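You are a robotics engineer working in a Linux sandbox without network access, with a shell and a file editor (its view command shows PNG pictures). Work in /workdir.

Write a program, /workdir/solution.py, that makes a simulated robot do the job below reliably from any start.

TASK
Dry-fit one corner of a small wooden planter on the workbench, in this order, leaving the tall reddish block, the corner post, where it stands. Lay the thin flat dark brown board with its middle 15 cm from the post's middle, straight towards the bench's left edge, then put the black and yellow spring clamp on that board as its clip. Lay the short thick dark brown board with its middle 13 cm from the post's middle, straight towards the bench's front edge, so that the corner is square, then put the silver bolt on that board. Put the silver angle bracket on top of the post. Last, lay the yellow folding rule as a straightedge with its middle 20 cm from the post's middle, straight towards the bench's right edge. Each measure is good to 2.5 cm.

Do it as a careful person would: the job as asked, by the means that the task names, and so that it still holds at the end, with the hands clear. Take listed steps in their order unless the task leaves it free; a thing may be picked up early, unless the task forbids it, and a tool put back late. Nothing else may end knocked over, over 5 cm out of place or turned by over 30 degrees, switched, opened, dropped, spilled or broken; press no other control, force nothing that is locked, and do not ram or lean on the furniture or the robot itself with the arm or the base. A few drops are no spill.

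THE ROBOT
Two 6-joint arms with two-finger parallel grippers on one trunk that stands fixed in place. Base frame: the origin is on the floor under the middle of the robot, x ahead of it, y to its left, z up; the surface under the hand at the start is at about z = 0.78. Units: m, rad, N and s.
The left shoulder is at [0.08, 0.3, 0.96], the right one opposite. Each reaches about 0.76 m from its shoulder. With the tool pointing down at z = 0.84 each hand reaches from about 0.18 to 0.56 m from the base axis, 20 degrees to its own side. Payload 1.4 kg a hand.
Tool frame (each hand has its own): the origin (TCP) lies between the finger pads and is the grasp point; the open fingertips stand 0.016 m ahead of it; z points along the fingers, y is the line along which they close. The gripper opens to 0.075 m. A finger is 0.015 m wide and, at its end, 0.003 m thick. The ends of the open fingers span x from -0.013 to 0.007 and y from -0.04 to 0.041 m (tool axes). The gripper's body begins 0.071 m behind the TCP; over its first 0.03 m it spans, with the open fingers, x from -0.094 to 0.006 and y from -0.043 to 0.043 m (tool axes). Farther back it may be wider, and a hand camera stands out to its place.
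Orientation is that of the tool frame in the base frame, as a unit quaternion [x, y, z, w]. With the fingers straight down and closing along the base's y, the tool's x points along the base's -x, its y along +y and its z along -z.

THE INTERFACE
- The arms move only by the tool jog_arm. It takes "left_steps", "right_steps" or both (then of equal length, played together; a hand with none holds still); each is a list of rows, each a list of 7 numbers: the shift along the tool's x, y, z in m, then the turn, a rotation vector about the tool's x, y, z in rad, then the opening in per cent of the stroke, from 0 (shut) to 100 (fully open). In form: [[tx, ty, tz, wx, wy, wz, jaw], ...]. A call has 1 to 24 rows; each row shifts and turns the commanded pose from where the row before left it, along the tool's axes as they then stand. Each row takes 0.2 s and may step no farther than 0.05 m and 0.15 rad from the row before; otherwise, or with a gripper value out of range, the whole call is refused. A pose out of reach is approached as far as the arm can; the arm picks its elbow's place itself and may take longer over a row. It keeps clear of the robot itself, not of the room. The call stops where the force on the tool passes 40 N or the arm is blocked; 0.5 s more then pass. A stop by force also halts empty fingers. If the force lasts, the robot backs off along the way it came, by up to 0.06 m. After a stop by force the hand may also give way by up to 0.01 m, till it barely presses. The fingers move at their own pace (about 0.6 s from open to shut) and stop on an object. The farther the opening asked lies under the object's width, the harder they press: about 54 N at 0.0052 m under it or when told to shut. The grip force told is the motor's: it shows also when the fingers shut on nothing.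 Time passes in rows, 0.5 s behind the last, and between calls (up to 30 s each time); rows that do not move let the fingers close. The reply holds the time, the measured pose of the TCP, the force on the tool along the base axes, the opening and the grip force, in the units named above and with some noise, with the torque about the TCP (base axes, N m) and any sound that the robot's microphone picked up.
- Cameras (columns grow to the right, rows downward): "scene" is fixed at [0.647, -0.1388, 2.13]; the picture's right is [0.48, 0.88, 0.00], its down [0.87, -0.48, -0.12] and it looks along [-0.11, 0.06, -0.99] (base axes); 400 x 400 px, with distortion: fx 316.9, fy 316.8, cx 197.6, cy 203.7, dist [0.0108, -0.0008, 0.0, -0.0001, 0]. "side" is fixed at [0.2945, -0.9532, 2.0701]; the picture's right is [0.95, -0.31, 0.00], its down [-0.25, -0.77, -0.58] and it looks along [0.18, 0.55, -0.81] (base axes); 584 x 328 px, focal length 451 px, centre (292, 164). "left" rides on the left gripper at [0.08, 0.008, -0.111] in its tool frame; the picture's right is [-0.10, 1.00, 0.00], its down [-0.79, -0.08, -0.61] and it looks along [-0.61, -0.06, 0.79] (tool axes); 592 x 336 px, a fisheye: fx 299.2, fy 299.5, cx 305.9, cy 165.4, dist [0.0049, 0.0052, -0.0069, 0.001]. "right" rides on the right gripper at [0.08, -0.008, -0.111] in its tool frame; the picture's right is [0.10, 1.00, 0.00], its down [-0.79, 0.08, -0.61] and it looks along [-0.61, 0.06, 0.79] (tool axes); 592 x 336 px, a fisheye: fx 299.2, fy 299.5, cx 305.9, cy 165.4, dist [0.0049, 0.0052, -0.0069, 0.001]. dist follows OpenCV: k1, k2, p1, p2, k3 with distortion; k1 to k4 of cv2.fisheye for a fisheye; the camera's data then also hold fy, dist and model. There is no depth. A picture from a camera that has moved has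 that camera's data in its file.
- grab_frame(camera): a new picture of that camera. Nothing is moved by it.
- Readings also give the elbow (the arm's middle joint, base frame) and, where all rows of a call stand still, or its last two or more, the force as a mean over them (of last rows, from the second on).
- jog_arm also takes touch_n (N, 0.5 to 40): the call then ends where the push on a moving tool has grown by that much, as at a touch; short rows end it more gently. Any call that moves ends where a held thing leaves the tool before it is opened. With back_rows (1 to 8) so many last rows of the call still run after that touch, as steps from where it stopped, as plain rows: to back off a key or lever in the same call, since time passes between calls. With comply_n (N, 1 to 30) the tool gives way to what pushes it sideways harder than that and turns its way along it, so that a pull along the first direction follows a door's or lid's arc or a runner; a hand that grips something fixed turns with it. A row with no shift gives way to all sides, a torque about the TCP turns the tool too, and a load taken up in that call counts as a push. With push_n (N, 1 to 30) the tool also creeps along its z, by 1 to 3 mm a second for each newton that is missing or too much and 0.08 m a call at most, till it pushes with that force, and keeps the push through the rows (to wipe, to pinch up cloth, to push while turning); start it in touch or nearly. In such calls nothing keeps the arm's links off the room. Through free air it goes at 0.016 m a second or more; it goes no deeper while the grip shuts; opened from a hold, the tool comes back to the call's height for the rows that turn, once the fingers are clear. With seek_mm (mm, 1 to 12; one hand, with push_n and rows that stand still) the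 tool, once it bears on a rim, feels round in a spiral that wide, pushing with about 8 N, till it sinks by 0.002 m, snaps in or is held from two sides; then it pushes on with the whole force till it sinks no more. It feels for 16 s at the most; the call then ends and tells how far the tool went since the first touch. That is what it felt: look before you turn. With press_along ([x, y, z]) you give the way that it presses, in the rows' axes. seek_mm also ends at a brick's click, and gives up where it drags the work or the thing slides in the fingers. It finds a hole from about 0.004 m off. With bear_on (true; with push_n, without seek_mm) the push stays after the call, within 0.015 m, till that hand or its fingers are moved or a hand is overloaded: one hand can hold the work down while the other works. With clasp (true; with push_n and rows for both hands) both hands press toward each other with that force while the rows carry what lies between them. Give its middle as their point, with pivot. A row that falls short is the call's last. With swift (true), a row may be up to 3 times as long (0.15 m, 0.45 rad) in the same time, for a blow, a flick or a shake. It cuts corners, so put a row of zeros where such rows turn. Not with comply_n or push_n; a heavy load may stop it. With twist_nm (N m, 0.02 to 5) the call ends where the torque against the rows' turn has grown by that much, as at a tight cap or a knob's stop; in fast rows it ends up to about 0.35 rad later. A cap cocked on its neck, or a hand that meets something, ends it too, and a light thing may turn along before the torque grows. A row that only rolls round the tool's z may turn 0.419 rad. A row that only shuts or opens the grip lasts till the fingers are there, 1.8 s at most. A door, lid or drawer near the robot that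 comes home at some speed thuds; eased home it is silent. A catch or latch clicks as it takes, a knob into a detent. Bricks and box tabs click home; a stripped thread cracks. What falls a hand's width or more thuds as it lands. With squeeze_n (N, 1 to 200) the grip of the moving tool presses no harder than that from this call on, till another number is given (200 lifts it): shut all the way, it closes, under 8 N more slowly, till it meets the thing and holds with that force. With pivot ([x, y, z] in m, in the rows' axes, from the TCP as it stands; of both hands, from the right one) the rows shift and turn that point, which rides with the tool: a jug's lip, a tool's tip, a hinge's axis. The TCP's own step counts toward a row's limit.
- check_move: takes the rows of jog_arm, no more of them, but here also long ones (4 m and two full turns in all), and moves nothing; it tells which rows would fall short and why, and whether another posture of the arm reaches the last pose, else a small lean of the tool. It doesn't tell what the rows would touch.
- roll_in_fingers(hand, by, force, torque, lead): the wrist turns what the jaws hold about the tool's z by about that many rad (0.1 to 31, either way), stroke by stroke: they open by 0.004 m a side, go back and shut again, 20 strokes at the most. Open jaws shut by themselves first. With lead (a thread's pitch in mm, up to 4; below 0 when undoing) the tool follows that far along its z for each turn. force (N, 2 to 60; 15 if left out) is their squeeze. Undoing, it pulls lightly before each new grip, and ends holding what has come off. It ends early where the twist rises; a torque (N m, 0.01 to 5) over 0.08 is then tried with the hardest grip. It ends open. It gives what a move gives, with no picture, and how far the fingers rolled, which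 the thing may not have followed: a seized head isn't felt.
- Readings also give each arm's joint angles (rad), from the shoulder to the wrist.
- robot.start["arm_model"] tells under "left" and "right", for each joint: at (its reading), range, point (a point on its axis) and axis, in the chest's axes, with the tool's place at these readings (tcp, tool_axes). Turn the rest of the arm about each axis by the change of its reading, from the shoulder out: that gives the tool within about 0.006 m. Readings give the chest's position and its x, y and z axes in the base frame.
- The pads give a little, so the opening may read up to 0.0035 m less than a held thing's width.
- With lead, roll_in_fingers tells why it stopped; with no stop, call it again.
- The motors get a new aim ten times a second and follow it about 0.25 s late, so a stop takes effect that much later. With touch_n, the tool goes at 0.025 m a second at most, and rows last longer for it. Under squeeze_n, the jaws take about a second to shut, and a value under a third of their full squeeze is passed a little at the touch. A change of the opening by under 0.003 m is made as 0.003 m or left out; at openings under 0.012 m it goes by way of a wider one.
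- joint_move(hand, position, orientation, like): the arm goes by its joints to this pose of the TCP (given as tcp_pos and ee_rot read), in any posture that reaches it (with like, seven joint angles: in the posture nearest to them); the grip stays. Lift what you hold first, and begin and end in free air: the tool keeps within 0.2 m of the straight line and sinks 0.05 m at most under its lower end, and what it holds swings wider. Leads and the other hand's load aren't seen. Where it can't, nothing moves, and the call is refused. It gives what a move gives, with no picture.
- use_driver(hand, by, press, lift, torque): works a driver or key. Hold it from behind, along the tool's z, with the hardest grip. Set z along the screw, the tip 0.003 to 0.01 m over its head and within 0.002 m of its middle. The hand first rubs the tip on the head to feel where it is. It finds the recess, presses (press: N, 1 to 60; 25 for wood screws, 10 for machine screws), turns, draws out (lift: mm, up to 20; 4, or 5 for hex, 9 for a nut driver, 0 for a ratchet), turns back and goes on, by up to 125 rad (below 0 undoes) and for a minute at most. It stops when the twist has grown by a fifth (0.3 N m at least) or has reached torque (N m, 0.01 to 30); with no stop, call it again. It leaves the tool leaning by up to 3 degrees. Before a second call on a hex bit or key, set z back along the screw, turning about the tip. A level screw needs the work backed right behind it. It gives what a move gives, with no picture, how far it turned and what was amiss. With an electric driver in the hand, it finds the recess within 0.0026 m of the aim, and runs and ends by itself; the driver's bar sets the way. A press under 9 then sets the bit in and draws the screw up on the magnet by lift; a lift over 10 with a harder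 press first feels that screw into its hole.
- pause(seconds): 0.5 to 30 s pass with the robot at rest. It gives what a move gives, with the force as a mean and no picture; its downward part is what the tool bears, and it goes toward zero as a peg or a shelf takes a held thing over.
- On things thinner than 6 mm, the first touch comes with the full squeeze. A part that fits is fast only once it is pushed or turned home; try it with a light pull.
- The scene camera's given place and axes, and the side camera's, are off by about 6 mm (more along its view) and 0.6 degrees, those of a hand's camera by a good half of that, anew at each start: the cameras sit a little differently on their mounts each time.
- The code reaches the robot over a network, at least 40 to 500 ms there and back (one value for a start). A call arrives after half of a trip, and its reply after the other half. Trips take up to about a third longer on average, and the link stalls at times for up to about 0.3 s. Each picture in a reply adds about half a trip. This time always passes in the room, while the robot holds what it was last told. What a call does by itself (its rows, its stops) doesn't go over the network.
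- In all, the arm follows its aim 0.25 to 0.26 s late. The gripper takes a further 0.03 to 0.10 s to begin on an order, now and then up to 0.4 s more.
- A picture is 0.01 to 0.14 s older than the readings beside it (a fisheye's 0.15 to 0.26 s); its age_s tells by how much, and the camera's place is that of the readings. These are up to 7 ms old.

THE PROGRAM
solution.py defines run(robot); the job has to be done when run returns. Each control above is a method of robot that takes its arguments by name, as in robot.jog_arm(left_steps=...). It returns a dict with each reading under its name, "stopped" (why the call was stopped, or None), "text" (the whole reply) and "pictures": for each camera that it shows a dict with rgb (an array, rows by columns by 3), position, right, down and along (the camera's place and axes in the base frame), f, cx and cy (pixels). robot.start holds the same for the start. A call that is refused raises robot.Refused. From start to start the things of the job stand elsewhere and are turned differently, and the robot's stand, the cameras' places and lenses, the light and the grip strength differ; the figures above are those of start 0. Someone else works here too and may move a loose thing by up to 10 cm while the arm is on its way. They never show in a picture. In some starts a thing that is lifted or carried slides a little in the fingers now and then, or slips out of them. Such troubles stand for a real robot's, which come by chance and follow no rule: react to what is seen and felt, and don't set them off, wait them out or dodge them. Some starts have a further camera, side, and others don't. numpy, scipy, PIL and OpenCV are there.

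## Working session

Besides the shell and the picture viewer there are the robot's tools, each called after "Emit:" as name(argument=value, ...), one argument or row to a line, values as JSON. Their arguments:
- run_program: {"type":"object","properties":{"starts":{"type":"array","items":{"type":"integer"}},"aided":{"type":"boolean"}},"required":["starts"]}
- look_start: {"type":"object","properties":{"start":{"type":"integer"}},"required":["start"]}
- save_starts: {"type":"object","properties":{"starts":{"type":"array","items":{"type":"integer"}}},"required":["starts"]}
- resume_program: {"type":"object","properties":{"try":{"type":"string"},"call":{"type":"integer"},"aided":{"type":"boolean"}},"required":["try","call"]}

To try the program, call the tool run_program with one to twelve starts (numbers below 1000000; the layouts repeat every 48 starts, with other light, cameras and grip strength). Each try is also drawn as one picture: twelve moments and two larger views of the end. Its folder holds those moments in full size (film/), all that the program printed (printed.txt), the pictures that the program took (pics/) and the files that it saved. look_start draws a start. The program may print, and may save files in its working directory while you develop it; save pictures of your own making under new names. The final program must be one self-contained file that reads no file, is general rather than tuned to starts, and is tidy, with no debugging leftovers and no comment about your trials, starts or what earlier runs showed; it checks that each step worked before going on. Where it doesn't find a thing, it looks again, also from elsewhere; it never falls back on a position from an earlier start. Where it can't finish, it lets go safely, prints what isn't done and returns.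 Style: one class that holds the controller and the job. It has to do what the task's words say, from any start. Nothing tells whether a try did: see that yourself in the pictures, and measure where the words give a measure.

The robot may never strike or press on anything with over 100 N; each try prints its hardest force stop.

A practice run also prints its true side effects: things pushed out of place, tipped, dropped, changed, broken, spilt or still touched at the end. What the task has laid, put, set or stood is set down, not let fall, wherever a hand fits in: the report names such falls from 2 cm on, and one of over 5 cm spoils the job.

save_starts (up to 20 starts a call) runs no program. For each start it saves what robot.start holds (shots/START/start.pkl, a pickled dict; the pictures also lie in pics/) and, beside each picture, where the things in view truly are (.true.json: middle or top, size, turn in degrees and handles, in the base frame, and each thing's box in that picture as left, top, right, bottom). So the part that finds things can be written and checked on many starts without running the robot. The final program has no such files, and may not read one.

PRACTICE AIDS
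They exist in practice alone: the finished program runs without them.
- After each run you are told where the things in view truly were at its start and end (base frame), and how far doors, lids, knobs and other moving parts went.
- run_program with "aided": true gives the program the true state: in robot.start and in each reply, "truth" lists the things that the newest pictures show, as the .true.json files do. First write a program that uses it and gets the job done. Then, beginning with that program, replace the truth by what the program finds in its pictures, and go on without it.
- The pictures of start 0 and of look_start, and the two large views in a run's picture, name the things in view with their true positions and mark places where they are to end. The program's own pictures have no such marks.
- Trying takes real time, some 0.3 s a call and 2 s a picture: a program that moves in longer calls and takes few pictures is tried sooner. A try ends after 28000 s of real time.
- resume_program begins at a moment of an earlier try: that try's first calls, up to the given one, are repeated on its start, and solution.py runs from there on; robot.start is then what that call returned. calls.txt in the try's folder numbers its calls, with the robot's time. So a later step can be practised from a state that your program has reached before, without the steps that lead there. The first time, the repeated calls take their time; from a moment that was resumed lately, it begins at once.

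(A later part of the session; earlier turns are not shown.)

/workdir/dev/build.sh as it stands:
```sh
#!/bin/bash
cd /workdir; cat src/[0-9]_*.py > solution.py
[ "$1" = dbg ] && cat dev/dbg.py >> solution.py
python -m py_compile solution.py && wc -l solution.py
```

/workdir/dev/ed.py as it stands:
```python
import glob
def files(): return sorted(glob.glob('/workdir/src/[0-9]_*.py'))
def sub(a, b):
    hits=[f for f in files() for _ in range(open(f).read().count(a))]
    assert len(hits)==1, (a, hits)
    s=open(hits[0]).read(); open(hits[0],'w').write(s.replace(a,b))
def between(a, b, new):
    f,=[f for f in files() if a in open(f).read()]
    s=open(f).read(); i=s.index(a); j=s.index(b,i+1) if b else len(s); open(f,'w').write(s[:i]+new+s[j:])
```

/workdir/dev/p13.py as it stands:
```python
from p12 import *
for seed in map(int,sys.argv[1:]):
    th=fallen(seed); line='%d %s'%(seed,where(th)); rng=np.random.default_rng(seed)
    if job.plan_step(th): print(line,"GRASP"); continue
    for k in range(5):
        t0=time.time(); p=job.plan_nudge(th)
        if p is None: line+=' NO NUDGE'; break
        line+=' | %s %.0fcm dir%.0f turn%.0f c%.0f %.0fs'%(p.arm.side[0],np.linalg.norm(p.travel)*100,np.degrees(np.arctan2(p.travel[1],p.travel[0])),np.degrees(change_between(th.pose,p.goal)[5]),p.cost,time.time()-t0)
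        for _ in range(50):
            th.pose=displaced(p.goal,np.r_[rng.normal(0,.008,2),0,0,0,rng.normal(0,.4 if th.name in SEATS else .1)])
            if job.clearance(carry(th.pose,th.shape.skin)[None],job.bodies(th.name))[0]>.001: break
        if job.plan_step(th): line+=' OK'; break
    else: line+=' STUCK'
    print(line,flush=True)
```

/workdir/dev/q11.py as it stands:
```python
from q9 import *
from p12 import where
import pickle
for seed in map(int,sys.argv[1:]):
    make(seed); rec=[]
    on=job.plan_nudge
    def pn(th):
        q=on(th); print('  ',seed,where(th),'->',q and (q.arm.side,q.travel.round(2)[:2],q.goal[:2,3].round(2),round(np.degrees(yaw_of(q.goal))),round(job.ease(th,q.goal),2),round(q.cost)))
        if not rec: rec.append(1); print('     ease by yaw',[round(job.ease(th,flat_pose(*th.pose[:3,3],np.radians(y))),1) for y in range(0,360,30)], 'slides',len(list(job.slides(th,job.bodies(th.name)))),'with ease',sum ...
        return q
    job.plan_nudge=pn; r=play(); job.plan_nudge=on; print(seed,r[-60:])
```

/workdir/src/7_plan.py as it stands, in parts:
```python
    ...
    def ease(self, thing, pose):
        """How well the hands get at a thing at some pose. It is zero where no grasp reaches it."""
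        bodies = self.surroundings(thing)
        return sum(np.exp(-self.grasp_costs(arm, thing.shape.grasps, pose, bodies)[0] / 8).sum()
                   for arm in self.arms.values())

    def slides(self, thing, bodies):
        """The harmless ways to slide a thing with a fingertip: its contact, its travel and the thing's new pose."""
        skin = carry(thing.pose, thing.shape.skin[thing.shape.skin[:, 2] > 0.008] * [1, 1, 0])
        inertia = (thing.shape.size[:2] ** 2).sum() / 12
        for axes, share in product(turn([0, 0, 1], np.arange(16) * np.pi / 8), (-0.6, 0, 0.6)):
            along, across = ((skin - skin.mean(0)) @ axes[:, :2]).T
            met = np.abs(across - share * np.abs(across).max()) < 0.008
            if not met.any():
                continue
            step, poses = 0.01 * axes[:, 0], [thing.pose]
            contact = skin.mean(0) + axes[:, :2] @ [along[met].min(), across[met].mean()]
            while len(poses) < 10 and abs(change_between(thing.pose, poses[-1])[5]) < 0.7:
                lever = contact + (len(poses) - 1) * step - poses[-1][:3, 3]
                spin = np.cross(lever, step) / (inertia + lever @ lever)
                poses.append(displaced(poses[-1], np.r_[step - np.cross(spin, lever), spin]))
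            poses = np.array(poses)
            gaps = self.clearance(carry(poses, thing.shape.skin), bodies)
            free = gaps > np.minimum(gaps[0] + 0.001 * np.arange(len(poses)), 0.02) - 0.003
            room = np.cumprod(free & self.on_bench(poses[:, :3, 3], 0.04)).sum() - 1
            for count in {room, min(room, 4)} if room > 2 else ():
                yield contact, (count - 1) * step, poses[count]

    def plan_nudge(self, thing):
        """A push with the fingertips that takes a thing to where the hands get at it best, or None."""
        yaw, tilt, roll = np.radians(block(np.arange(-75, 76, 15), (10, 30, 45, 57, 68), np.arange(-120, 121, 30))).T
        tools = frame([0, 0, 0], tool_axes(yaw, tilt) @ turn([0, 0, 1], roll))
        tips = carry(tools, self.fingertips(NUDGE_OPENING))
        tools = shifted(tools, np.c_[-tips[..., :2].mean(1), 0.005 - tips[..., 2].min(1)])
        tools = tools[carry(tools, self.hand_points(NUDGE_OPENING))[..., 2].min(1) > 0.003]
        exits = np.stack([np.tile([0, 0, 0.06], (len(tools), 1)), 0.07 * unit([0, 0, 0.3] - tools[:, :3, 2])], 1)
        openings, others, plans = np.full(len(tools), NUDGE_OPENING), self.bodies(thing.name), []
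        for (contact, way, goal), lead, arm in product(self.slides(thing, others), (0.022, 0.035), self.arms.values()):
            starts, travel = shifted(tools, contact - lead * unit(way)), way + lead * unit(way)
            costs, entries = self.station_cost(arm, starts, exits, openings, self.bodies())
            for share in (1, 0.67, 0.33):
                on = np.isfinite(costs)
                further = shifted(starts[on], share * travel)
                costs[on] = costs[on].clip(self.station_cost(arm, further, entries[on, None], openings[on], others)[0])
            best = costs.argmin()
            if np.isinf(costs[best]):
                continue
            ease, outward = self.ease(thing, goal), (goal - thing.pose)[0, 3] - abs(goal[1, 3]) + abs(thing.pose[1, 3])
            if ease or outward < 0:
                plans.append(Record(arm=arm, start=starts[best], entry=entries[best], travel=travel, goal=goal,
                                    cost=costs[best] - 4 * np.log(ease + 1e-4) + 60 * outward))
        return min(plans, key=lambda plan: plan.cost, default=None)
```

```bash
cd /workdir; cat > /tmp/edit.py <<'E'
from ed import *
sub('''            ease, outward = self.ease(thing, goal), (goal - thing.pose)[0, 3] - abs(goal[1, 3]) + abs(thing.pose[1, 3])
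''','''            ease, outward = self.ease(thing, goal), self.remoteness(goal) - self.remoteness(thing.pose)
''')
sub('60 * outward))','150 * outward))')
sub('''    def slides(self''','''    def remoteness(self, pose):
        """How far a pose is from the nearer shoulder."""
        return min(np.linalg.norm(pose[:2, 3] - arm.points[0, :2]) for arm in self.arms.values())

    def slides(self''')
E
PYTHONPATH=dev python /tmp/edit.py; cd dev; export OMP_NUM_THREADS=1; (timeout 400 python p13.py $(cat /tmp/fallen_fail.txt) | cut -c1-200 > /tmp/h0.txt & python q11.py 3 10 27 35 31 42 48 50 55 72 73 74 | sed 's/np.float64//g' | grep -v "ease by" > /tmp/h1.txt; python q9.py s 38 >> /tmp/h1.txt; wait); cat /tmp/h0.txt /tmp/h1.txt
```

```text
8 brack S1 (0.58 0.04 -112) rel(-0.04 -0.08) gap2 | r 6cm dir180 turn44 c-20 4s OK
9 brack S4 (0.65 -0.02 121) rel(0.10 -0.08) gap25 | r 11cm dir90 turn1 c35 4s NO NUDGE
36 clamp S0 (0.62 0.16 -101) rel(0.07 0.16) gap8 | l 6cm dir-68 turn-0 c23 2s NO NUDGE
42 brack S3 (0.67 -0.04 -149) rel(0.10 -0.03) gap19 NO NUDGE
57 brack S3 (0.64 -0.03 -39) rel(0.11 0.03) gap23 NO NUDGE
72 brack S4 (0.67 -0.39 79) rel(0.08 -0.35) gap60 | r 9cm dir-135 turn1 c-17 7s OK
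82 brack S4 (0.69 0.03 -34) rel(0.07 -0.10) gap10 NO NUDGE
88 brack S3 (0.70 -0.11 171) rel(0.11 0.02) gap47 NO NUDGE
90 brack S2 (0.63 -0.00 177) rel(0.09 -0.00) gap16 | r 5cm dir45 turn22 c7 3s OK
95 thin  S1 (0.71 0.19 78) rel(0.05 0.15) gap16 | l 11cm dir68 turn-36 c8 3s OK
112 brack S4 (0.65 -0.04 -101) rel(0.08 -0.01) gap15 NO NUDGE
122 brack S4 (0.64 -0.12 118) rel(0.09 -0.09) gap22 | r 7cm dir68 turn-50 c3 4s OK
136 brack S3 (0.74 0.03 113) rel(0.11 0.02) gap55 NO NUDGE
143 thin  S0 (0.67 0.27 53) rel(-0.00 0.16) gap6 | l 10cm dir180 turn-42 c-12 3s OK
155 bolt S0 (0.54 -0.01 -55) rel(-0.06 -0.06) gap8 NO NUDGE
160 brack S3 (0.64 -0.04 -29) rel(0.11 0.02) gap31 | r 5cm dir112 turn-41 c17 3s OK
161 brack S2 (0.72 0.05 14) rel(0.09 0.04) gap12 NO NUDGE
169 brack S2 (0.72 0.05 -110) rel(0.11 0.02) gap52 NO NUDGE
186 brack S2 (0.74 0.06 40) rel(0.10 0.04) gap17 NO NUDGE
197 rule S1 (0.68 -0.19 -74) rel(0.00 -0.29) gap60 | r 11cm dir-158 turn5 c-28 10s OK
233 brack S0 (0.71 0.02 -129) rel(0.14 0.03) gap60 NO NUDGE
234 brack S3 (0.80 0.02 43) rel(0.14 -0.03) gap57 NO NUDGE
   3 brack S0 (0.76 -0.08 167) rel(0.16 -0.13) gap60 -> ('right', array([-0.03,  0.08]), array([ 0.72, -0.04]), -152, (0.0), 36)
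   3 brack S0 (0.72 -0.04 -152) rel(0.13 -0.10) gap60 -> ('right', array([-0.04,  0.04]), array([ 0.7 , -0.04]), -115, (0.27), 11)
3  | NUDGE | brackR w3 s59 t60 l4 c19 | ruleR w17 t-6 c6 push5
   10 brack S0 (0.76 -0.07 159) rel(0.15 -0.11) gap60 -> ('right', array([-0.02,  0.06]), array([ 0.74, -0.04]), 175, (0.0), 37)
   10 brack S0 (0.74 -0.04 175) rel(0.12 -0.08) gap57 -> ('right', array([-0.05,  0.05]), array([ 0.71, -0.02]), -178, (0.0), 44)
   10 brack S0 (0.71 -0.02 -178) rel(0.09 -0.06) gap23 -> None
10 6 | NUDGE | NUDGE | FAIL bracket at 0.71 -0.02 -178 ease 0.0
   27 brack S0 (0.76 -0.01 -73) rel(0.03 -0.16) gap60 -> ('right', array([0.  , 0.09]), array([0.74, 0.04]), -115, (0.0), 37)
   27 brack S0 (0.74 0.04 -115) rel(0.01 -0.10) gap18 -> None
27 w10 t42 c5 | NUDGE | FAIL bracket at 0.74 0.04 -115 ease 0.0
   35 brack S0 (0.76 -0.06 177) rel(0.01 -0.16) gap60 -> ('right', array([-0.02,  0.06]), array([ 0.73, -0.04]), -142, (0.0), 42)
   35 brack S0 (0.73 -0.04 -142) rel(-0.02 -0.14) gap56 -> ('right', array([-0.  , -0.08]), array([ 0.71, -0.09]), 172, (0.65), -1)
35 ASIDE | brackL w40 t54 c12 TIP | ruleR w17 t18 l8 c11 push23
   31 brack S0 (0.76 -0.24 -168) rel(0.03 -0.21) gap60 -> ('right', array([-0.08, -0.08]), array([ 0.7 , -0.31]), -171, (24.84), -18)
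31 UDGE | brackR w3 s42 t60 l4 c18 TIP | ruleR w17 t6 c7 push18
   42 brack S0 (0.76 -0.06 -64) rel(0.05 -0.14) gap58 -> ('right', array([-0.02, -0.05]), array([ 0.76, -0.07]), -20, (2.16), -1)
42 NUDGE | brackR w3 s-34 t60 c20 TIP | ruleR w17 t-6 c8 push17
   48 brack S0 (0.76 -0.22 -160) rel(0.04 -0.18) gap60 -> ('right', array([-0.02,  0.06]), array([ 0.75, -0.21]), -117, (5.53), -4)
48  NUDGE | brackR w3 s17 t60 c12 | ruleR w17 t-0 l9 c10 push19
   50 brack S0 (0.76 -0.13 178) rel(0.05 -0.19) gap60 -> ('right', array([-0.08,  0.08]), array([ 0.69, -0.09]), -143, (8.21), -14)
50 0 t54 c13 ASIDE | brackL w3 t60 c7 | ruleR w17 t-6 c8 push16
   55 brack S0 (0.76 -0.11 125) rel(0.14 -0.15) gap60 -> ('right', array([-0.06,  0.02]), array([ 0.75, -0.09]), 84, (6.41), -4)
55 8 t42 c6 | NUDGE | brackR w3 t60 c8 | ruleR w17 t-0 c6 push7
   72 bolt S0 (0.70 -0.12 136) rel(0.10 -0.08) gap41 -> ('right', array([ 0.06, -0.02]), array([ 0.73, -0.14]), -179, (1.06), 7)
72  w10 s17 t48 c11 | brackR w3 t48 c9 | ruleR w17 t-0 c7 push6
   73 brack S0 (0.76 -0.13 -118) rel(0.15 -0.16) gap60 -> ('right', array([-0.05,  0.05]), array([ 0.75, -0.12]), -68, (7.37), -1)
73  t48 c10 | NUDGE | brackR w3 t60 c7 | ruleR w17 t-0 c6 push7
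   74 brack S0 (0.76 -0.22 -176) rel(0.03 -0.23) gap60 -> ('right', array([-0.08, -0.08]), array([ 0.69, -0.26]), 151, (47.78), -18)
74 NUDGE | brackR w3 s-17 t60 c14 TIP | ruleR w17 t-0 c8 push19
38  | clampL w16 t12 c6 ASIDE | thin L w60 t-0 c8 push20 | clampL w57 t48 c4 | thickR w50 t24 c4 ASIDE | thickL w50 t36 c2 | boltL w58 t42 c7 | NUDGE | brackL w3 s-42 t60 l4 c18 | ruleR w17 t18 c10 push23
```

```bash
cd /workdir; dev/build.sh dbg; awk 'length>120' src/*
```

```text
1848 solution.py
```

Emit:
run_program(
  starts=[38,86,134,79,62],
  aided=true,
)

```text
start 38: the program ran to its end; ended at 827 s after 317 calls; force stops 0; side effects: none; picture: runs/028_start38/film.png
truly, at the start (base frame, m): walnut offcut middle [0.421, 0.263, 0.79], turned -90.0 degrees; workbench top top [0.71, 0.16, 0.78], turned -90.0 degrees; spring clamp middle [0.51, 0.183, 0.792], turned -97.0 degrees; walnut offcut middle [0.451, 0.02, 0.8], turned 0.0 degrees; bolt middle [0.556, -0.09, 0.789], turned 22.0 degrees; angle bracket middle [0.736, -0.046, 0.81], turned 156.0 degrees; cherry block middle [0.741, 0.125, 0.845], turned -90.0 degrees; folding rule middle [0.57, -0.279, 0.797], turned -90.0 degrees; left bench drawer middle [0.575, 0.422, 0.645], slid to 0.0 (shut 0.0, open 0.36); right bench drawer middle [0.575, -0.103, 0.645], slid to 0.0 (shut 0.0, open 0.36); wood screw middle [0.75, 0.402, 0.809], turned -48.0 degrees; peg holder middle [0.744, 0.47, 0.826], turned -85.0 degrees; pencil middle [0.801, -0.38, 0.784], turned -90.0 degrees; wood screw middle [0.738, 0.538, 0.809], turned -85.0 degrees
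truly, at the end (base frame, m): walnut offcut middle [0.743, 0.278, 0.79], turned -90.0 degrees; workbench top top [0.71, 0.16, 0.78], turned -90.0 degrees; spring clamp middle [0.75, 0.268, 0.812], turned -178.0 degrees; walnut offcut middle [0.612, 0.128, 0.8], turned 0.0 degrees; bolt middle [0.614, 0.131, 0.829], turned 29.0 degrees; angle bracket middle [0.718, 0.028, 0.81], turned 109.0 degrees; cherry block middle [0.741, 0.125, 0.845], turned -90.0 degrees; folding rule middle [0.57, -0.279, 0.797], turned -90.0 degrees
truly, parts that move: left bench drawer slides from 0 (shut) to 360 (open) mm: 0 at the start, 0 to 0 on the way, 0 at the end; right bench drawer slides from 0 (shut) to 360 (open) mm: 0 at the start, 0 to 0 on the way, 0 at the end; clamp pad slides from -18 (shut) to 120 (open) mm: -0 at the start, -0 to -0 on the way, -0 at the end; clamp screw turns from 0 (shut) to 360 (open) degrees: -0 at the start, -0 to -0 on the way, -0 at the end
The bracket is nudged at call 179
The bracket is nudged at call 200
The bracket is nudged at call 224
The bracket is nudged at call 243
Setback: no way was found to move the bracket
Setback: no way was found to move the bracket
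Setback: no way was found to move the bracket
Setback: no way was found to move the bracket
Setback: no way was found to move the bracket
Setback: no way was found to move the bracket
Setback: no way was found to move the bracket
Not done: bracket, rule.
RESULT post 0 | thin  2,3,0d,h20 clamp 7,-10,z22 thick 1,3,0d,h40 bolt 2,3,z29 brack -23,-97,z-35 rule -171,-204,0d,h34

start 86: the program ran to its end; ended at 718 s after 316 calls; force stops 0; side effects: none; picture: runs/028_start86/film.png
truly, at the start (base frame, m): walnut offcut middle [0.421, 0.263, 0.79], turned -90.0 degrees; workbench top top [0.71, 0.16, 0.78], turned -90.0 degrees; spring clamp middle [0.51, 0.183, 0.792], turned -97.0 degrees; walnut offcut middle [0.451, 0.02, 0.8], turned 0.0 degrees; bolt middle [0.556, -0.09, 0.789], turned 22.0 degrees; angle bracket middle [0.736, -0.046, 0.81], turned 156.0 degrees; cherry block middle [0.741, 0.125, 0.845], turned -90.0 degrees; folding rule middle [0.57, -0.279, 0.797], turned -90.0 degrees; left bench drawer middle [0.575, 0.422, 0.645], slid to 0.0 (shut 0.0, open 0.36); right bench drawer middle [0.575, -0.103, 0.645], slid to 0.0 (shut 0.0, open 0.36); wood screw middle [0.75, 0.402, 0.809], turned -48.0 degrees; peg holder middle [0.744, 0.47, 0.826], turned -85.0 degrees; wood screw middle [0.738, 0.538, 0.809], turned -85.0 degrees; pencil middle [0.801, -0.38, 0.784], turned -90.0 degrees
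truly, at the end (base frame, m): walnut offcut middle [0.739, 0.278, 0.79], turned -90.0 degrees; workbench top top [0.71, 0.16, 0.78], turned -90.0 degrees; spring clamp middle [0.739, 0.268, 0.812], turned -179.0 degrees; walnut offcut middle [0.608, 0.129, 0.8], turned 180.0 degrees; bolt middle [0.612, 0.131, 0.829], turned 19.0 degrees; angle bracket middle [0.739, 0.136, 0.94], turned 71.0 degrees; cherry block middle [0.741, 0.128, 0.845], turned -91.0 degrees; folding rule middle [0.74, -0.075, 0.797], turned 89.0 degrees
truly, parts that move: left bench drawer slides from 0 (shut) to 360 (open) mm: 0 at the start, 0 to 0 on the way, 0 at the end; right bench drawer slides from 0 (shut) to 360 (open) mm: 0 at the start, 0 to 0 on the way, 0 at the end; clamp pad slides from -18 (shut) to 120 (open) mm: -0 at the start, -0 to -0 on the way, -0 at the end; clamp screw turns from 0 (shut) to 360 (open) degrees: -0 at the start, -0 to -0 on the way, -0 at the end; light switch turns from -25 (shut) to 25 (open) degrees: 25 at the start, 25 to 25 on the way, 25 at the end
The bracket is nudged at call 196
The bracket is nudged at call 219
All steps are done and measured.
RESULT post 3 | thin  -2,0,0d,h20 clamp 0,-10,z22 thick -3,1,0d,h40 bolt 4,2,z29 brack -2,8,z95 rule -1,-3,-1d,h34

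start 134: the program ran to its end; ended at 1029 s after 420 calls; force stops 0; side effects: none; picture: runs/028_start134/film.png
truly, at the start (base frame, m): walnut offcut middle [0.421, 0.263, 0.79], turned -90.0 degrees; workbench top top [0.71, 0.16, 0.78], turned -90.0 degrees; spring clamp middle [0.51, 0.183, 0.792], turned -97.0 degrees; walnut offcut middle [0.451, 0.02, 0.8], turned 0.0 degrees; bolt middle [0.556, -0.09, 0.789], turned 22.0 degrees; angle bracket middle [0.736, -0.046, 0.81], turned 156.0 degrees; cherry block middle [0.741, 0.125, 0.845], turned -90.0 degrees; folding rule middle [0.57, -0.279, 0.797], turned -90.0 degrees; left bench drawer middle [0.575, 0.422, 0.645], slid to 0.0 (shut 0.0, open 0.36); right bench drawer middle [0.575, -0.103, 0.645], slid to 0.0 (shut 0.0, open 0.36); wood screw middle [0.75, 0.402, 0.809], turned -48.0 degrees; peg holder middle [0.744, 0.47, 0.826], turned -85.0 degrees; wood screw middle [0.738, 0.538, 0.809], turned -85.0 degrees; pencil middle [0.801, -0.38, 0.784], turned -90.0 degrees
truly, at the end (base frame, m): walnut offcut middle [0.742, 0.276, 0.79], turned -90.0 degrees; workbench top top [0.71, 0.16, 0.78], turned -90.0 degrees; spring clamp middle [0.742, 0.264, 0.812], turned -179.0 degrees; walnut offcut middle [0.61, 0.127, 0.8], turned 0.0 degrees; bolt middle [0.621, 0.126, 0.829], turned -1.0 degrees; angle bracket middle [0.738, 0.139, 0.94], turned 68.0 degrees; cherry block middle [0.742, 0.135, 0.845], turned -94.0 degrees; folding rule middle [0.741, -0.067, 0.797], turned 81.0 degrees
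truly, parts that move: left bench drawer slides from 0 (shut) to 360 (open) mm: 0 at the start, 0 to 0 on the way, 0 at the end; right bench drawer slides from 0 (shut) to 360 (open) mm: 0 at the start, 0 to 0 on the way, 0 at the end; clamp pad slides from -18 (shut) to 120 (open) mm: -0 at the start, -0 to -0 on the way, -0 at the end; clamp screw turns from 0 (shut) to 360 (open) degrees: -0 at the start, -0 to -0 on the way, -0 at the end; light switch turns from -25 (shut) to 25 (open) degrees: 25 at the start, 25 to 25 on the way, 25 at the end
The bracket is nudged at call 180
The bracket is nudged at call 203
The bracket is nudged at call 225
Setback: the bracket isn't before the fingers
The bracket isn't where it seemed to be.
The bracket isn't where it seemed to be.
All steps are done and measured.
RESULT post 10 | thin  0,-9,0d,h20 clamp 0,-12,z22 thick -2,-8,0d,h40 bolt 11,-1,z29 brack -4,4,z95 rule -1,-2,-9d,h34

start 79: the program ran to its end; ended at 511 s after 225 calls; force stops 0; side effects: none; picture: runs/028_start79/film.png
truly, at the start (base frame, m): walnut offcut middle [0.374, 0.204, 0.79], turned -90.0 degrees; workbench top top [0.66, 0.11, 0.78], turned -90.0 degrees; spring clamp middle [0.529, 0.152, 0.792], turned 83.0 degrees; walnut offcut middle [0.558, -0.21, 0.8], turned 0.0 degrees; bolt middle [0.458, -0.286, 0.789], turned -147.0 degrees; angle bracket middle [0.663, -0.225, 0.81], turned -89.0 degrees; cherry block middle [0.55, -0.033, 0.845], turned -90.0 degrees; folding rule middle [0.402, -0.36, 0.797], turned -90.0 degrees; left bench drawer middle [0.525, 0.372, 0.645], slid to 0.0 (shut 0.0, open 0.36); right bench drawer middle [0.525, -0.153, 0.645], slid to 0.0 (shut 0.0, open 0.36); wood screw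 middle [0.697, 0.352, 0.809], turned -48.0 degrees; peg holder middle [0.691, 0.42, 0.826], turned -85.0 degrees; wood screw middle [0.685, 0.488, 0.809], turned -85.0 degrees; pencil middle [0.751, -0.43, 0.784], turned -90.0 degrees
truly, at the end (base frame, m): walnut offcut middle [0.551, 0.116, 0.79], turned -90.0 degrees; workbench top top [0.66, 0.11, 0.78], turned -90.0 degrees; spring clamp middle [0.553, 0.106, 0.812], turned -179.0 degrees; walnut offcut middle [0.419, -0.032, 0.8], turned -180.0 degrees; bolt middle [0.408, -0.032, 0.829], turned 179.0 degrees; angle bracket middle [0.552, -0.037, 0.94], turned -60.0 degrees; cherry block middle [0.55, -0.033, 0.845], turned -90.0 degrees; folding rule middle [0.551, -0.232, 0.797], turned 90.0 degrees
truly, parts that move: left bench drawer slides from 0 (shut) to 360 (open) mm: 0 at the start, 0 to 0 on the way, 0 at the end; right bench drawer slides from 0 (shut) to 360 (open) mm: 0 at the start, 0 to 0 on the way, 0 at the end; clamp pad slides from -18 (shut) to 120 (open) mm: -0 at the start, -0 to -0 on the way, -0 at the end; clamp screw turns from 0 (shut) to 360 (open) degrees: -0 at the start, -0 to -0 on the way, -0 at the end
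Setback: the fingers didn't get hold of the bolt
All steps are done and measured.
RESULT post 0 | thin  1,-1,0d,h20 clamp 2,-10,z22 thick -1,1,0d,h40 bolt -11,0,z29 brack 2,-4,z95 rule 1,1,0d,h34

start 62: the program ran to its end; ended at 495 s after 229 calls; force stops 0; side effects: none; picture: runs/028_start62/film.png
truly, at the start (base frame, m): walnut offcut middle [0.383, 0.128, 0.79], turned -90.0 degrees; workbench top top [0.71, 0.06, 0.78], turned -90.0 degrees; spring clamp middle [0.576, 0.036, 0.792], turned 176.0 degrees; walnut offcut middle [0.444, -0.152, 0.8], turned 0.0 degrees; bolt middle [0.571, -0.468, 0.789], turned -52.0 degrees; angle bracket middle [0.673, -0.313, 0.81], turned 162.0 degrees; cherry block middle [0.658, -0.095, 0.845], turned -90.0 degrees; folding rule middle [0.427, -0.318, 0.797], turned -90.0 degrees; left bench drawer middle [0.575, 0.322, 0.645], slid to 0.0 (shut 0.0, open 0.36); right bench drawer middle [0.575, -0.203, 0.645], slid to 0.0 (shut 0.0, open 0.36); wood screw middle [0.694, 0.371, 0.809], turned -85.0 degrees; peg holder middle [0.7, 0.303, 0.826], turned -85.0 degrees; wood screw middle [0.706, 0.235, 0.809], turned -48.0 degrees; wood screw middle [0.729, 0.519, 0.809], turned -47.0 degrees
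truly, at the end (base frame, m): walnut offcut middle [0.656, 0.051, 0.79], turned -91.0 degrees; workbench top top [0.71, 0.06, 0.78], turned -90.0 degrees; spring clamp middle [0.653, 0.038, 0.812], turned 179.0 degrees; walnut offcut middle [0.529, -0.094, 0.8], turned 180.0 degrees; bolt middle [0.534, -0.092, 0.829], turned -1.0 degrees; angle bracket middle [0.65, -0.097, 0.94], turned -155.0 degrees; cherry block middle [0.658, -0.095, 0.845], turned -90.0 degrees; folding rule middle [0.663, -0.289, 0.797], turned 90.0 degrees
truly, parts that move: left bench drawer slides from 0 (shut) to 360 (open) mm: 0 at the start, 0 to 0 on the way, 0 at the end; right bench drawer slides from 0 (shut) to 360 (open) mm: 0 at the start, 0 to 0 on the way, 0 at the end; clamp screw turns from 0 (shut) to 360 (open) degrees: -0 at the start, -0 to -0 on the way, -0 at the end; clamp pad slides from -18 (shut) to 120 (open) mm: -0 at the start, -0 to -0 on the way, -0 at the end
All steps are done and measured.
RESULT post 0 | thin  -2,-4,-1d,h20 clamp -3,-13,z22 thick 1,1,0d,h40 bolt 5,2,z29 brack -8,-2,z95 rule 5,6,0d,h34
```

```bash
cd /workdir; for s in 38 86 134; do echo == $s; awk '/NUDGE/{f=1} f' runs/028_start$s/log.txt | grep -v "track\|rival" | cut -c1-200 | head -90; done
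```

```text
== 38
[179 429s] NUDGE bracket right from [ 0.74  -0.043] to [0.703 0.021] turn-34 travel [-0.074  0.074  0.   ] z [ 0.93  0.   -0.37] x [-0.  1. -0.] cost-5
The bracket is nudged at call 179
[183 442s]    look right reg [ 0.  -2.3 -1.9] h114
[184 444s]       glide [ 1.4 -0.1 -0.8] F [ 1.  1. -1.] w13.3
[185 447s]       feel  [0.8 1.9 3.4] F [-2. -1. -1.] w13.3
[186 448s]       feel  [ 0.2 -1.8 -2.1] F [-4. -1.  1.] w13.3
[187 450s]       feel  [-0.3 -0.3 -3.1] F [ 8.  2. -4.] w13.3
[188 452s]       feel  [ 0.1 -0.7 -1.4] F [ 9.  3. -4.] w13.3
[189 454s]       feel  [-0.3  1.   1.9] F [ 8.  3. -4.] w13.3
[190 456s]       feel  [-0.6  1.9  0.6] F [ 5.  2. -2.] w13.3
[191 457s]       glide [1.6 1.5 4.1] F [-4. -2.  0.] w13.3
[192 459s]       glide [ 2.3 -0.4  1.8] F [ 4.  2. -4.] w13.3
[196 466s]    adopt bracket 0.38/1.00 (-3 -1 -179d)
[196 466s] survey thin *(1 -2 2d) post*(5 3 1d) thick*(-0 -0 0d) rule*(-0 2 0d) clamp*(3 -1 1d) brack(-3 -1 -179d) bolt*(4 1 174d)
[200 485s]    look right reg [-0.7 -2.  -0.8] h119
[200 485s]    fit bracket 0.96/1.00 was (-2 1 0d) now (-2 1 0d)
[200 485s]    inspect bracket 1 0.96/1.00 (-2 1 0d)
[200 485s]    adopt bracket 0.96/1.00 (-2 1 0d)
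[200 485s] NUDGE bracket right from [ 0.731 -0.018] to [0.712 0.009] turn-45 travel [-0.069  0.029  0.   ] z [ 0.9   0.24 -0.37] x [-0.26  0.97 -0.  ] cost-3
The bracket is nudged at call 200
[203 497s]    look right reg [-1.1  0.5 -2.3] h92
[204 499s]       glide [-2.5 -1.2 -4.3] F [-6. -2.  3.] w13.3
[205 501s]       glide [-0.5  1.5 -0.4] F [-5. -1.  1.] w13.3
[207 509s]       feel  [3.8 0.6 6. ] F [-9. -2.  3.] w13.3
[208 510s]       feel  [-0.6  0.2 -2.6] F [ 8.  2. -3.] w13.3
[209 514s]       feel  [-0.8 -0.5 -2.4] F [ 8.  2. -4.] w13.3
[210 516s]       feel  [ 0.2 -2.1 -2. ] F [ 6.  1. -3.] w13.3
[211 518s]       feel  [-1.9  2.4 -0.7] F [ 8.  3. -3.] w13.3
[212 520s]       feel  [ 2.5 -0.5  4.1] F [-1. -0. -4.] w13.3
[213 521s]       feel  [0.9 2.6 3.3] F [ 7.  2. -1.] w13.3
[214 522s]       feel  [ 2.2 -1.7  2.2] F [ 3.  1. -2.] w13.3
[215 524s]       glide [ 2.3 -0.4  4.5] F [-7. -2.  3.] w13.3
[216 527s]       glide [ 1.7  0.3 -1.9] F [ 6.  3. -3.] w13.3
[220 533s]    adopt bracket 0.38/1.00 (-2 -2 -177d)
[220 533s] survey thin *(1 -2 2d) post*(5 3 1d) thick*(-0 -0 0d) rule*(-0 2 0d) clamp*(3 -1 1d) brack(-2 -2 -177d) bolt*(4 1 174d)
[224 550s]    look right reg [ 1.2 -3.1 -0.7] h116
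[224 550s]    fit bracket 0.67/1.00 was (-2 -1 -5d) now (-2 -1 -5d)
[224 550s]    inspect bracket 1 0.67/1.00 (-2 -1 -5d)
[224 550s]    adopt bracket 0.67/1.00 (-2 -1 -5d)
[224 550s] NUDGE bracket right from [0.723 0.001] to [0.711 0.019] turn-51 travel [-0.057  0.024  0.   ] z [ 0.9   0.24 -0.37] x [-0.26  0.97 -0.  ] cost-8
The bracket is nudged at call 224
[227 563s]    look right reg [-0.5  1.2 -1.6] h108
[228 565s]       glide [-0.3  1.7 -3.3] F [ 8.  3. -4.] w12.6
[229 566s]       glide [ 1.2 -1.  -1.2] F [ 6.  2. -2.] w12.6
[230 569s]       feel  [1.2 2.9 4.9] F [-1. -0.  2.] w12.6
[231 570s]       feel  [ 1.7 -1.5  1. ] F [2. 2. 2.] w12.6
[232 573s]       feel  [-0.7 -1.8 -4.2] F [ 6.  2. -3.] w12.6
[233 576s]       feel  [-0.1  0.7 -2.1] F [ 8.  2. -5.] w12.6
[234 577s]       glide [ 2.2 -0.7  2.8] F [-6. -3.  2.] w12.6
[235 579s]       glide [ 1.1 -1.9 -2.4] F [-0.  0. -3.] w12.6
[239 586s]    adopt bracket 0.32/1.00 (0 -7 177d)
[239 586s] survey thin *(1 -2 2d) post*(5 3 1d) thick*(-0 -0 0d) rule*(-0 2 0d) clamp*(3 -1 1d) brack(0 -7 177d) bolt*(4 1 174d)
[243 606s]    look left reg [ 0.5  1.9 -1.7] h119
[243 606s]    fit bracket 0.84/1.00 was (1 -1 2d) now (1 -1 2d)
[243 606s]    inspect bracket 1 0.84/1.00 (1 -1 2d)
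[243 606s]    adopt bracket 0.84/1.00 (1 -1 2d)
[243 606s] NUDGE bracket right from [0.723 0.009] to [0.711 0.027] turn-51 travel [-0.069  0.029  0.   ] z [ 0.9   0.24 -0.37] x [-0.26  0.97 -0.  ] cost-9
The bracket is nudged at call 243
[249 627s]    look right reg [-0.5  0.7 -0.7] h91
[250 629s]       glide [ 0.7 -1.1 -1.7] F [-7. -2.  1.] w12.6
[252 636s]       feel  [ 2.7 -2.1  1.3] F [-10.  -2.   4.] w12.6
[253 638s]       feel  [0.6 2.3 1. ] F [ 5.  1. -2.] w12.6
[254 640s]       feel  [ 1.1 -1.9 -3.6] F [ 8.  2. -4.] w12.6
[255 643s]       feel  [ 0.3  0.4 -0.5] F [ 6.  2. -3.] w12.6
[256 645s]       feel  [-0.8  1.2  0.7] F [ 4.  0. -1.] w12.6
[257 646s]       glide [3.5 0.5 2.4] F [-4.  0.  1.] w12.6
[258 650s]       glide [ 1.5 -0.2 -3.6] F [ 6.  3. -4.] w12.6
[262 657s]    adopt bracket 0.31/1.00 (-9 1 -177d)
[262 657s] survey thin *(1 -2 2d) post*(5 3 1d) thick*(-0 -0 0d) rule*(-0 2 0d) clamp*(3 -1 1d) brack(-9 1 -177d) bolt*(4 1 174d)
[265 673s]    look left reg [ 0.8  1.4 -2. ] h117
[265 673s]    fit bracket 0.65/1.00 was (-2 -2 1d) now (-2 -2 1d)
[265 673s]    inspect bracket 1 0.65/1.00 (-2 -2 1d)
[265 673s]    adopt bracket 0.65/1.00 (-2 -2 1d)
Setback: no way was found to move the bracket
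[270 687s] survey thin *(1 -2 2d) post*(5 3 1d) thick*(-0 -0 0d) rule*(-0 2 0d) clamp*(3 -1 1d) brack(-2 -2 1d) bolt*(4 1 174d)
[273 695s]    look left reg [-0.2  1.9 -0.5] h138
[273 695s]    fit bracket 0.64/1.00 was (-0 -2 0d) now (-0 -2 0d)
[273 695s]    inspect bracket 1 0.64/1.00 (-0 -2 0d)
[273 695s]    adopt bracket 0.64/1.00 (-0 -2 0d)
Setback: no way was found to move the bracket
[277 708s] survey thin *(1 -2 2d) post*(5 3 1d) thick*(-0 -0 0d) rule*(-0 2 0d) clamp*(3 -1 1d) brack(-0 -2 0d) bolt*(4 1 174d)
[280 716s]    look left reg [-0.6  1.5 -1.9] h138
[280 716s]    fit bracket 0.67/1.00 was (-1 -2 1d) now (-1 -2 1d)
[280 716s]    inspect bracket 1 0.67/1.00 (-1 -2 1d)
[280 716s]    adopt bracket 0.67/1.00 (-1 -2 1d)
Setback: no way was found to move the bracket
[284 728s] survey thin *(1 -2 2d) post*(5 3 1d) thick*(-0 -0 0d) rule*(-0 2 0d) clamp*(3 -1 1d) brack(-1 -2 1d) bolt*(4 1 174d)
[287 736s]    look left reg [ 0.   3.  -0.3] h140
[287 736s]    fit bracket 0.67/1.00 was (-0 -0 0d) now (-0 -0 0d)
[287 736s]    inspect bracket 1 0.67/1.00 (-0 -0 0d)
== 86
[196 440s] NUDGE bracket right from [ 0.741 -0.043] to [0.706 0.021] turn-37 travel [-0.074  0.074  0.   ] z [ 0.93  0.   -0.37] x [-0.  1. -0.] cost-4
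The bracket is nudged at call 196
[200 452s]    look right reg [ 0.2 -3.  -2.1] h117
[201 454s]       glide [2.1 1.1 5. ] F [ 9.  2. -2.] w13.3
[202 455s]       glide [0.7 0.7 1.4] F [14.  5. -4.] w13.3
[203 458s]       feel  [ 1.5 -0.6  2.7] F [-7. -2.  3.] w13.3
[204 459s]       feel  [0.6 2.8 1.6] F [-6. -3.  4.] w13.3
[205 460s]       feel  [-0.9 -0.3 -2.6] F [ 0.  1. -2.] w13.3
[206 463s]       feel  [-0.3 -0.1 -4.1] F [10.  2. -4.] w13.3
[207 465s]       feel  [ 0.3 -0.3  0. ] F [ 7.  2. -3.] w13.3
[208 466s]       feel  [-1.8  1.4 -0.1] F [ 6.  3. -3.] w13.3
[209 468s]       feel  [-0.2  1.8  1.6] F [11.  4. -5.] w13.3
[210 469s]       glide [1.3 1.7 3.5] F [-9. -5.  4.] w13.3
[211 471s]       glide [ 2.3 -0.9  0.9] F [-2.  0. -2.] w13.3
[215 478s]    adopt bracket 0.42/1.00 (1 -2 -178d)
[215 478s] survey thin *(1 -3 1d) post*(4 4 0d) thick*(1 -3 0d) rule*(2 -3 0d) clamp*(2 -3 -0d) brack(1 -2 -178d) bolt*(-6 -3 5d)
[219 496s]    look right reg [ 0.3 -1.7 -1.9] h122
[219 496s]    fit bracket 1.07/1.00 was (0 -1 0d) now (0 -1 0d)
[219 496s]    inspect bracket 1 1.07/1.00 (0 -1 0d)
[219 496s]    adopt bracket 1.07/1.00 (0 -1 0d)
[219 496s] NUDGE bracket right from [ 0.73  -0.014] to [0.668 0.018] turn47 travel [-0.074  0.074  0.   ] z [ 0.9   0.24 -0.37] x [-0.26  0.97 -0.  ] cost-5
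The bracket is nudged at call 219
[222 508s]    look right reg [-0.4  1.  -1.1] h93
[223 510s]       glide [ 0.4 -0.7 -1.5] F [-6. -1.  1.] w12.6
[225 518s]       feel  [0.2 3.4 2.3] F [-8. -3.  3.] w12.6
[226 520s]       feel  [-0.5 -0.8 -2. ] F [10.  3. -2.] w12.6
[227 522s]       feel  [ 1.3 -1.2 -1.8] F [ 8.  2. -3.] w12.6
[228 524s]       feel  [ 0.5 -1.5  1.3] F [ 8.  2. -4.] w12.6
[229 526s]       feel  [0.8 0.3 1.7] F [ 8.  3. -4.] w12.6
[230 528s]       feel  [ 4.1 -6.4  2.9] F [ 7.  2. -3.] w12.6
[231 529s]       feel  [ 3.9 -2.9  4.4] F [-5. -4. -1.] w12.6
[232 530s]       feel  [1.9 0.  3.5] F [-3. -2.  3.] w12.6
[233 532s]       feel  [ 0.6 -0.3 -0.1] F [-1. -2.  2.] w12.6
[234 533s]       glide [1.  0.6 0.5] F [-5. -2.  2.] w12.6
[235 536s]       glide [ 0.7  0.6 -0.8] F [ 1.  0. -2.] w12.6
[239 543s]    adopt bracket 0.29/1.00 (-1 -14 174d)
[239 543s] survey thin *(1 -0 1d) post*(4 1 1d) thick*(1 0 0d) rule*(2 -0 0d) clamp*(2 0 -0d) brack(-1 -14 174d) bolt*(-6 0 5d)
[242 562s]    look left reg [ 0.8  1.9 -0.1] h183
[242 562s]    fit bracket 0.72/0.90 was (0 2 -3d) now (0 2 -3d)
[242 562s]    inspect bracket 1 0.72/0.90 (0 2 -3d)
[242 562s]    adopt bracket 0.72/0.90 (0 2 -3d)
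[242 562s] PICK bracket left w3 open37 tilt60 slant0 cost9.3 at [0.696 0.024 0.826] entry [-0.037  0.003  0.035]
[245 569s]    look left reg [-0.1  3.1 -4.5] h60
[245 569s]    fit bracket 0.67/0.93 was (0 2 -3d) now (-3 2 -2d)
[245 569s]    reconciled (-2 2 -2d) tool [-0.1  0.1  0.2]
[246 571s]       glide [-2.1  0.8 -4.1] F [ 8. -4. -2.] w37.1
[247 572s]       glide [ 0.   2.4 -1.3] F [-0. -0. -3.] w37.1
[248 576s]       feel  [0.8 0.1 5.1] F [-8.  4.  1.] w37.1
[249 578s]       feel  [0.8 0.6 4. ] F [-8.  4.  3.] w37.1
[250 579s]       feel  [-2.   0.9 -2.5] F [-8.  4.  1.] w37.1
[251 580s]       feel  [1.6 1.8 0.2] F [-13.   6.   1.] w37.1
[252 581s]       fingers 0 -> 1.7 N 58.8 F [-6.  3. -0.]
[253 584s]       glide [-4.3  2.5 -8.9] F [ 7. -3. -2.] w1.7
[254 585s]       glide [-3.3  1.4 -5. ] F [-1.  1. -3.] w1.7
[254 585s] PUT bracket [0.734 0.132 0.91 ] yaw70 exit [-0.035  0.013  0.035]
[257 591s]    look left reg [-2.  -6.7  0.1] h210
[258 592s]       glide [-0.3  2.3 -2.1] F [-6.  1. -1.] w1.7
[259 593s]       glide [-0.9 -0.9 -1. ] F [2. 0. 1.] w1.7
[260 596s]       feel  [-1.6  0.3  3.9] F [-17.   5.  -2.] w1.7
[261 598s]       feel  [0.9 1.4 3.9] F [-9.  2. -0.] w1.7
[262 599s]       feel  [ 1.5 -1.5  3.3] F [-4.  1.  1.] w1.7
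[263 600s]       feel  [2.4 1.6 3.3] F [ 1. -1.  2.] w1.7
[264 601s]       glide [1.5 1.  1.6] F [12. -3.  3.] w1.7
[265 602s]       fingers 37 -> 36.7 N 0.1 F [ 0. -0. -0.]
[266 605s]       glide [-1.7  0.9 -2.4] F [12. -4.  1.] w36.7
[269 608s]    look left reg [-1.   0.4  0.8] h266
[269 608s]    fit bracket 0.96/0.89 was (-3 3 -0d) now (-2 3 1d)
[269 608s]    inspect bracket 1 0.96/0.89 (-2 3 0d)
[269 608s]    adopt bracket 0.96/0.89 (-2 3 0d)
[272 616s] survey thin *(1 -0 1d) post*(4 1 1d) thick*(1 0 0d) rule*(2 -0 0d) clamp*(2 0 -0d) brack*(-2 3 0d) bolt*(-6 0 5d)
[272 616s] PICK rule right w17 open54 tilt24 slant9 cost12.0 at [ 0.574 -0.273  0.805] entry [0.    0.    0.035]
[275 634s]    look right reg [-0.2  0.1  0.9] h129
[275 634s]    fit rule 0.60/0.56 was (2 -0 0d) now (1 -2 1d)
[275 634s]    reconciled (1 -1 1d) tool [ 0.  0. -0.]
[276 636s]       glide [-0.8 -1.9 -1.7] F [ 8.  2. -1.] w54.1
[277 638s]       feel  [1.7 0.6 0.4] F [0. 0. 2.] w54.1
[278 639s]       fingers 0 -> 16.7 N 57.8 F [2. 0. 2.]
[279 641s]       glide [-0.7  0.1 -4.8] F [-0. -0. -4.] w16.7
[279 641s] PUT rule [ 0.525 -0.071  0.78 ] yaw-90 exit [0.    0.    0.035]
[283 651s]    look right reg [ 1.5 -1.7 -1. ] h128
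[284 653s]       glide [-3.2  0.  -5.9] F [ 1. -2. -2.] w16.7
[285 654s]       glide [-0.  -0.7 -0.3] F [-2. -1. -4.] w16.7
[286 656s]       feel  [1.2 1.9 1.1] F [1. 0. 3.] w16.7
[287 657s]       glide [ 0.6 -0.9 -0.2] F [-6. -2.  1.] w16.7
[288 658s]       fingers 54 -> 54.4 N 0.2 F [1. 1. 1.]
[289 660s]       glide [2.2 1.2 1. ] F [ 1.  0. -3.] w54.4
[293 667s]    adopt rule 0.71/1.00 (1 1 0d)
[293 667s] survey thin *(1 -0 1d) post*(4 1 1d) thick*(1 0 0d) rule*(1 1 0d) clamp*(2 0 -0d) brack*(-2 3 0d) bolt*(-6 0 5d)
[296 676s]    look right reg [ 0.7 -0.4 -0.3] h145
[297 678s]       glide [2.1 1.6 2.4] F [-2. -1. -2.] w75.1
== 134
[180 377s] NUDGE bracket right from [ 0.741 -0.041] to [0.705 0.022] turn-35 travel [-0.074  0.074  0.   ] z [ 0.93  0.   -0.37] x [-0.  1. -0.] cost-4
The bracket is nudged at call 180
[184 389s]    look right reg [ 0.5 -5.  -2.5] h99
[185 390s]       glide [0.  0.2 0.4] F [5. 0. 0.] w12.6
[187 397s]       feel  [1.  1.2 3.4] F [-16.  -4.   4.] w12.6
[188 398s]       feel  [ 1.4 -0.9  2.7] F [-0.  0.  1.] w12.6
[189 399s]       feel  [0.  1.3 0. ] F [-4. -1.  1.] w12.6
[190 401s]       feel  [-0.  -1.  -3.3] F [ 8.  1. -3.] w12.6
[191 403s]       feel  [-1.4  0.3 -0.2] F [ 7.  2. -3.] w12.6
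[192 405s]       feel  [ 0.2  0.2 -0.6] F [10.  3. -4.] w12.6
[193 406s]       feel  [-0.2  1.1  0.3] F [ 7.  2. -3.] w12.6
[194 408s]       glide [1.5 0.9 3.8] F [-4. -1.  1.] w12.6
[195 410s]       glide [0.6 2.5 0.7] F [ 5.  1. -2.] w12.6
[199 417s]    adopt bracket 0.37/1.00 (-3 0 -176d)
[199 417s] survey thin *(0 -4 1d) post*(5 6 0d) thick*(-0 -2 0d) rule*(-2 -2 -0d) clamp*(3 1 0d) brack(-3 0 -176d) bolt*(6 -2 -2d)
[203 434s]    look right reg [ 0.1 -3.7 -2. ] h125
[203 434s]    fit bracket 1.00/1.00 was (-2 -0 0d) now (-2 -0 0d)
[203 434s]    inspect bracket 1 1.00/1.00 (-2 -0 0d)
[203 434s]    adopt bracket 1.00/1.00 (-2 -0 0d)
[203 434s] NUDGE bracket right from [ 0.732 -0.011] to [0.713 0.015] turn-46 travel [-0.069  0.029  0.   ] z [ 0.9   0.24 -0.37] x [-0.26  0.97 -0.  ] cost-3
The bracket is nudged at call 203
[206 445s]    look right reg [-1.  -0.  -2.9] h96
[207 446s]       glide [ 0.6 -0.   0.2] F [ 0.  0. -3.] w13.6
[209 454s]       feel  [ 2.8 -0.8  5.1] F [-7. -1.  2.] w13.6
[210 456s]       feel  [0.4 2.8 2. ] F [-0. -0. -0.] w13.6
[211 457s]       feel  [ 1.9 -1.5  2. ] F [ 6.  3. -3.] w13.6
[212 458s]       feel  [-0.5  2.5  0.3] F [ 6.  2. -2.] w13.6
[213 461s]       feel  [-1.1 -0.2 -4.2] F [ 8.  2. -4.] w13.6
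[214 464s]       feel  [ 0.7 -1.2 -0.7] F [ 6.  0. -3.] w13.6
[215 466s]       feel  [-1.1  1.7  0.2] F [-0. -0.  0.] w13.6
[216 467s]       glide [2.8 0.2 5.6] F [-12.  -4.   5.] w13.6
[217 470s]       glide [ 1.6 -0.4  0.3] F [ 4.  1. -2.] w13.6
[221 476s]    adopt bracket 0.35/1.00 (-5 -1 179d)
[221 476s] survey thin *(0 -4 1d) post*(5 6 0d) thick*(-0 -2 0d) rule*(-2 -2 -0d) clamp*(3 1 0d) brack(-5 -1 179d) bolt*(6 -2 -2d)
[225 494s]    look left reg [-0.4  0.7 -2.1] h120
[225 494s]    fit bracket 0.99/1.00 was (-2 -2 -1d) now (-2 -2 -1d)
[225 494s]    inspect bracket 1 0.99/1.00 (-2 -2 -1d)
[225 494s]    adopt bracket 0.99/1.00 (-2 -2 -1d)
[225 494s] NUDGE bracket right from [0.725 0.009] to [0.682 0.051] turn1 travel [-0.06  0.06  0.  ] z [ 0.9   0.24 -0.37] x [-0.26  0.97 -0.  ] cost-12
The bracket is nudged at call 225
[230 514s]    look right reg [-0.1 -1.3 -0.8] h101
[231 516s]       glide [2.6 1.1 5.4] F [0. 0. 1.] w13.6
[232 517s]       glide [-0.7  0.3 -0.2] F [ 3.  1. -0.] w13.6
[234 524s]       feel  [ 3.4 -1.3  4.6] F [-17.  -5.   6.] w13.6
[235 526s]       feel  [-1.   2.1 -1.5] F [14.  4. -6.] w13.6
[236 528s]       feel  [ 0.5 -0.8 -2. ] F [15.  5. -6.] w13.6
[237 530s]       feel  [-0.3 -0.  -0.9] F [-2. -2. -0.] w13.6
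[238 531s]       feel  [ 4.1 -8.7 -0.3] F [ 6.  2. -3.] w13.6
[239 532s]       feel  [ 3.1 -5.6  0.4] F [-2. -4. -1.] w13.6
[240 534s]       feel  [0.4 1.3 1.1] F [-4. -3.  0.] w13.6
[241 534s]       glide [0.4 4.7 5.5] F [-7. -3.  3.] w13.6
[242 538s]       glide [ 1.3 -0.1 -0.3] F [ 6.  3. -4.] w13.6
[246 545s]    adopt post 0.61/1.00 (5 4 2d)
[246 545s]    adopt bracket 0.31/1.00 (-365 -18 -177d)
[246 545s] survey thin *(1 -2 1d) post*(5 4 2d) thick*(-0 0 0d) rule*(-2 0 -0d) clamp*(3 3 0d) brack(-365 -18 -177d) bolt*(6 0 -2d)
[250 565s]    look left reg [ 2.3  1.5 -0.4] h215
[250 565s]    fit bracket 0.71/0.50 was (-393 12 -177d) now (-393 12 -177d)
[250 565s]    inspect bracket 1 0.71/0.50 (-393 12 -177d)
[250 565s]    adopt bracket 0.71/0.50 (-393 12 -177d)
[250 565s] PICK bracket left w3 open37 tilt48 slant0 cost10.7 at [0.34  0.062 0.799] entry [0.    0.    0.059]
[253 573s]    look left reg [ 0.2  0.2 -1.1] h97
[253 573s]    fit bracket 0.23/0.33 was (-393 12 -177d S2) now (-383 24 -178d S2)
Setback: the bracket isn't before the fingers
[258 582s]    adopt bracket 0.45/1.00 (-373 -102 -167d S2)
[258 582s] survey thin *(1 -2 1d) post*(5 4 2d) thick*(-0 0 0d) rule*(-2 0 -0d) clamp*(3 3 0d) brack(-373 -102 -167d) bolt*(6 0 -2d)
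[262 602s]    look right reg [ 3.5  0.2 -1.1] h217
[262 602s]    fit bracket 0.34/0.83 was (-398 -84 -175d) now (-398 -84 -174d)
[262 602s]    inspect bracket 1 0.34/0.83 (-398 -84 -174d)
[265 608s]    look right reg [ 1.2  1.7 -0.6] h255
[265 608s]    inspect bracket 2 0.14/1.00 (-385 -87 -174d)
[268 618s]    look right reg [ 2.3  2.1 -0.3] h202
[268 618s]    inspect bracket 3 0.16/1.00 (-366 -144 4d)
The bracket isn't where it seemed to be.
[272 634s]    adopt bracket 0.45/1.00 (-373 -105 -169d)
[272 634s] survey thin *(1 -2 1d) post*(5 4 2d) thick*(-0 0 0d) rule*(-2 0 -0d) clamp*(3 3 0d) brack(-373 -105 -169d) bolt*(6 0 -2d)
[275 653s]    look left reg [ 1.1 -0.2  0.9] h295
[278 657s]    look left reg [-0.8  1.2 -0.3] h287
[281 662s]    look left reg [-1.7  0.7  1. ] h265
[285 671s]    look right reg [-0.4  3.   1.1] h308
[288 677s]    look right reg [ 0.3  1.3 -0.4] h310
[291 682s]    look right reg [-1.1  1.6 -0.9] h285
[291 682s]    adopt post 0.49/1.00 (5 6 2d)
[291 682s]    adopt bracket 0.34/1.00 (0 -1 -2d)
[291 682s] sweep  thin *(1 -5 1d) post*(5 6 2d) thick*(1 -2 0d) rule*(-1 -2 -0d) clamp*(4 1 0d) brack(0 -1 -2d) bolt*(7 -2 -2d) S [0. 0. 0. 0.]
[294 716s]    look right reg [ 1.9 -2.4 -1.3] h137
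[294 716s]    fit bracket 0.44/0.79 was (-5 -3 -0d) now (-5 -3 -0d)
[294 716s]    inspect bracket 1 0.44/0.79 (-5 -3 -0d)
[297 722s]    look right reg [ 0.5 -2.6 -2.9] h144
[297 722s]    inspect bracket 2 0.41/0.91 (-3 -3 -1d)
[297 722s]    adopt bracket 0.41/0.91 (-3 -3 -1d)
```

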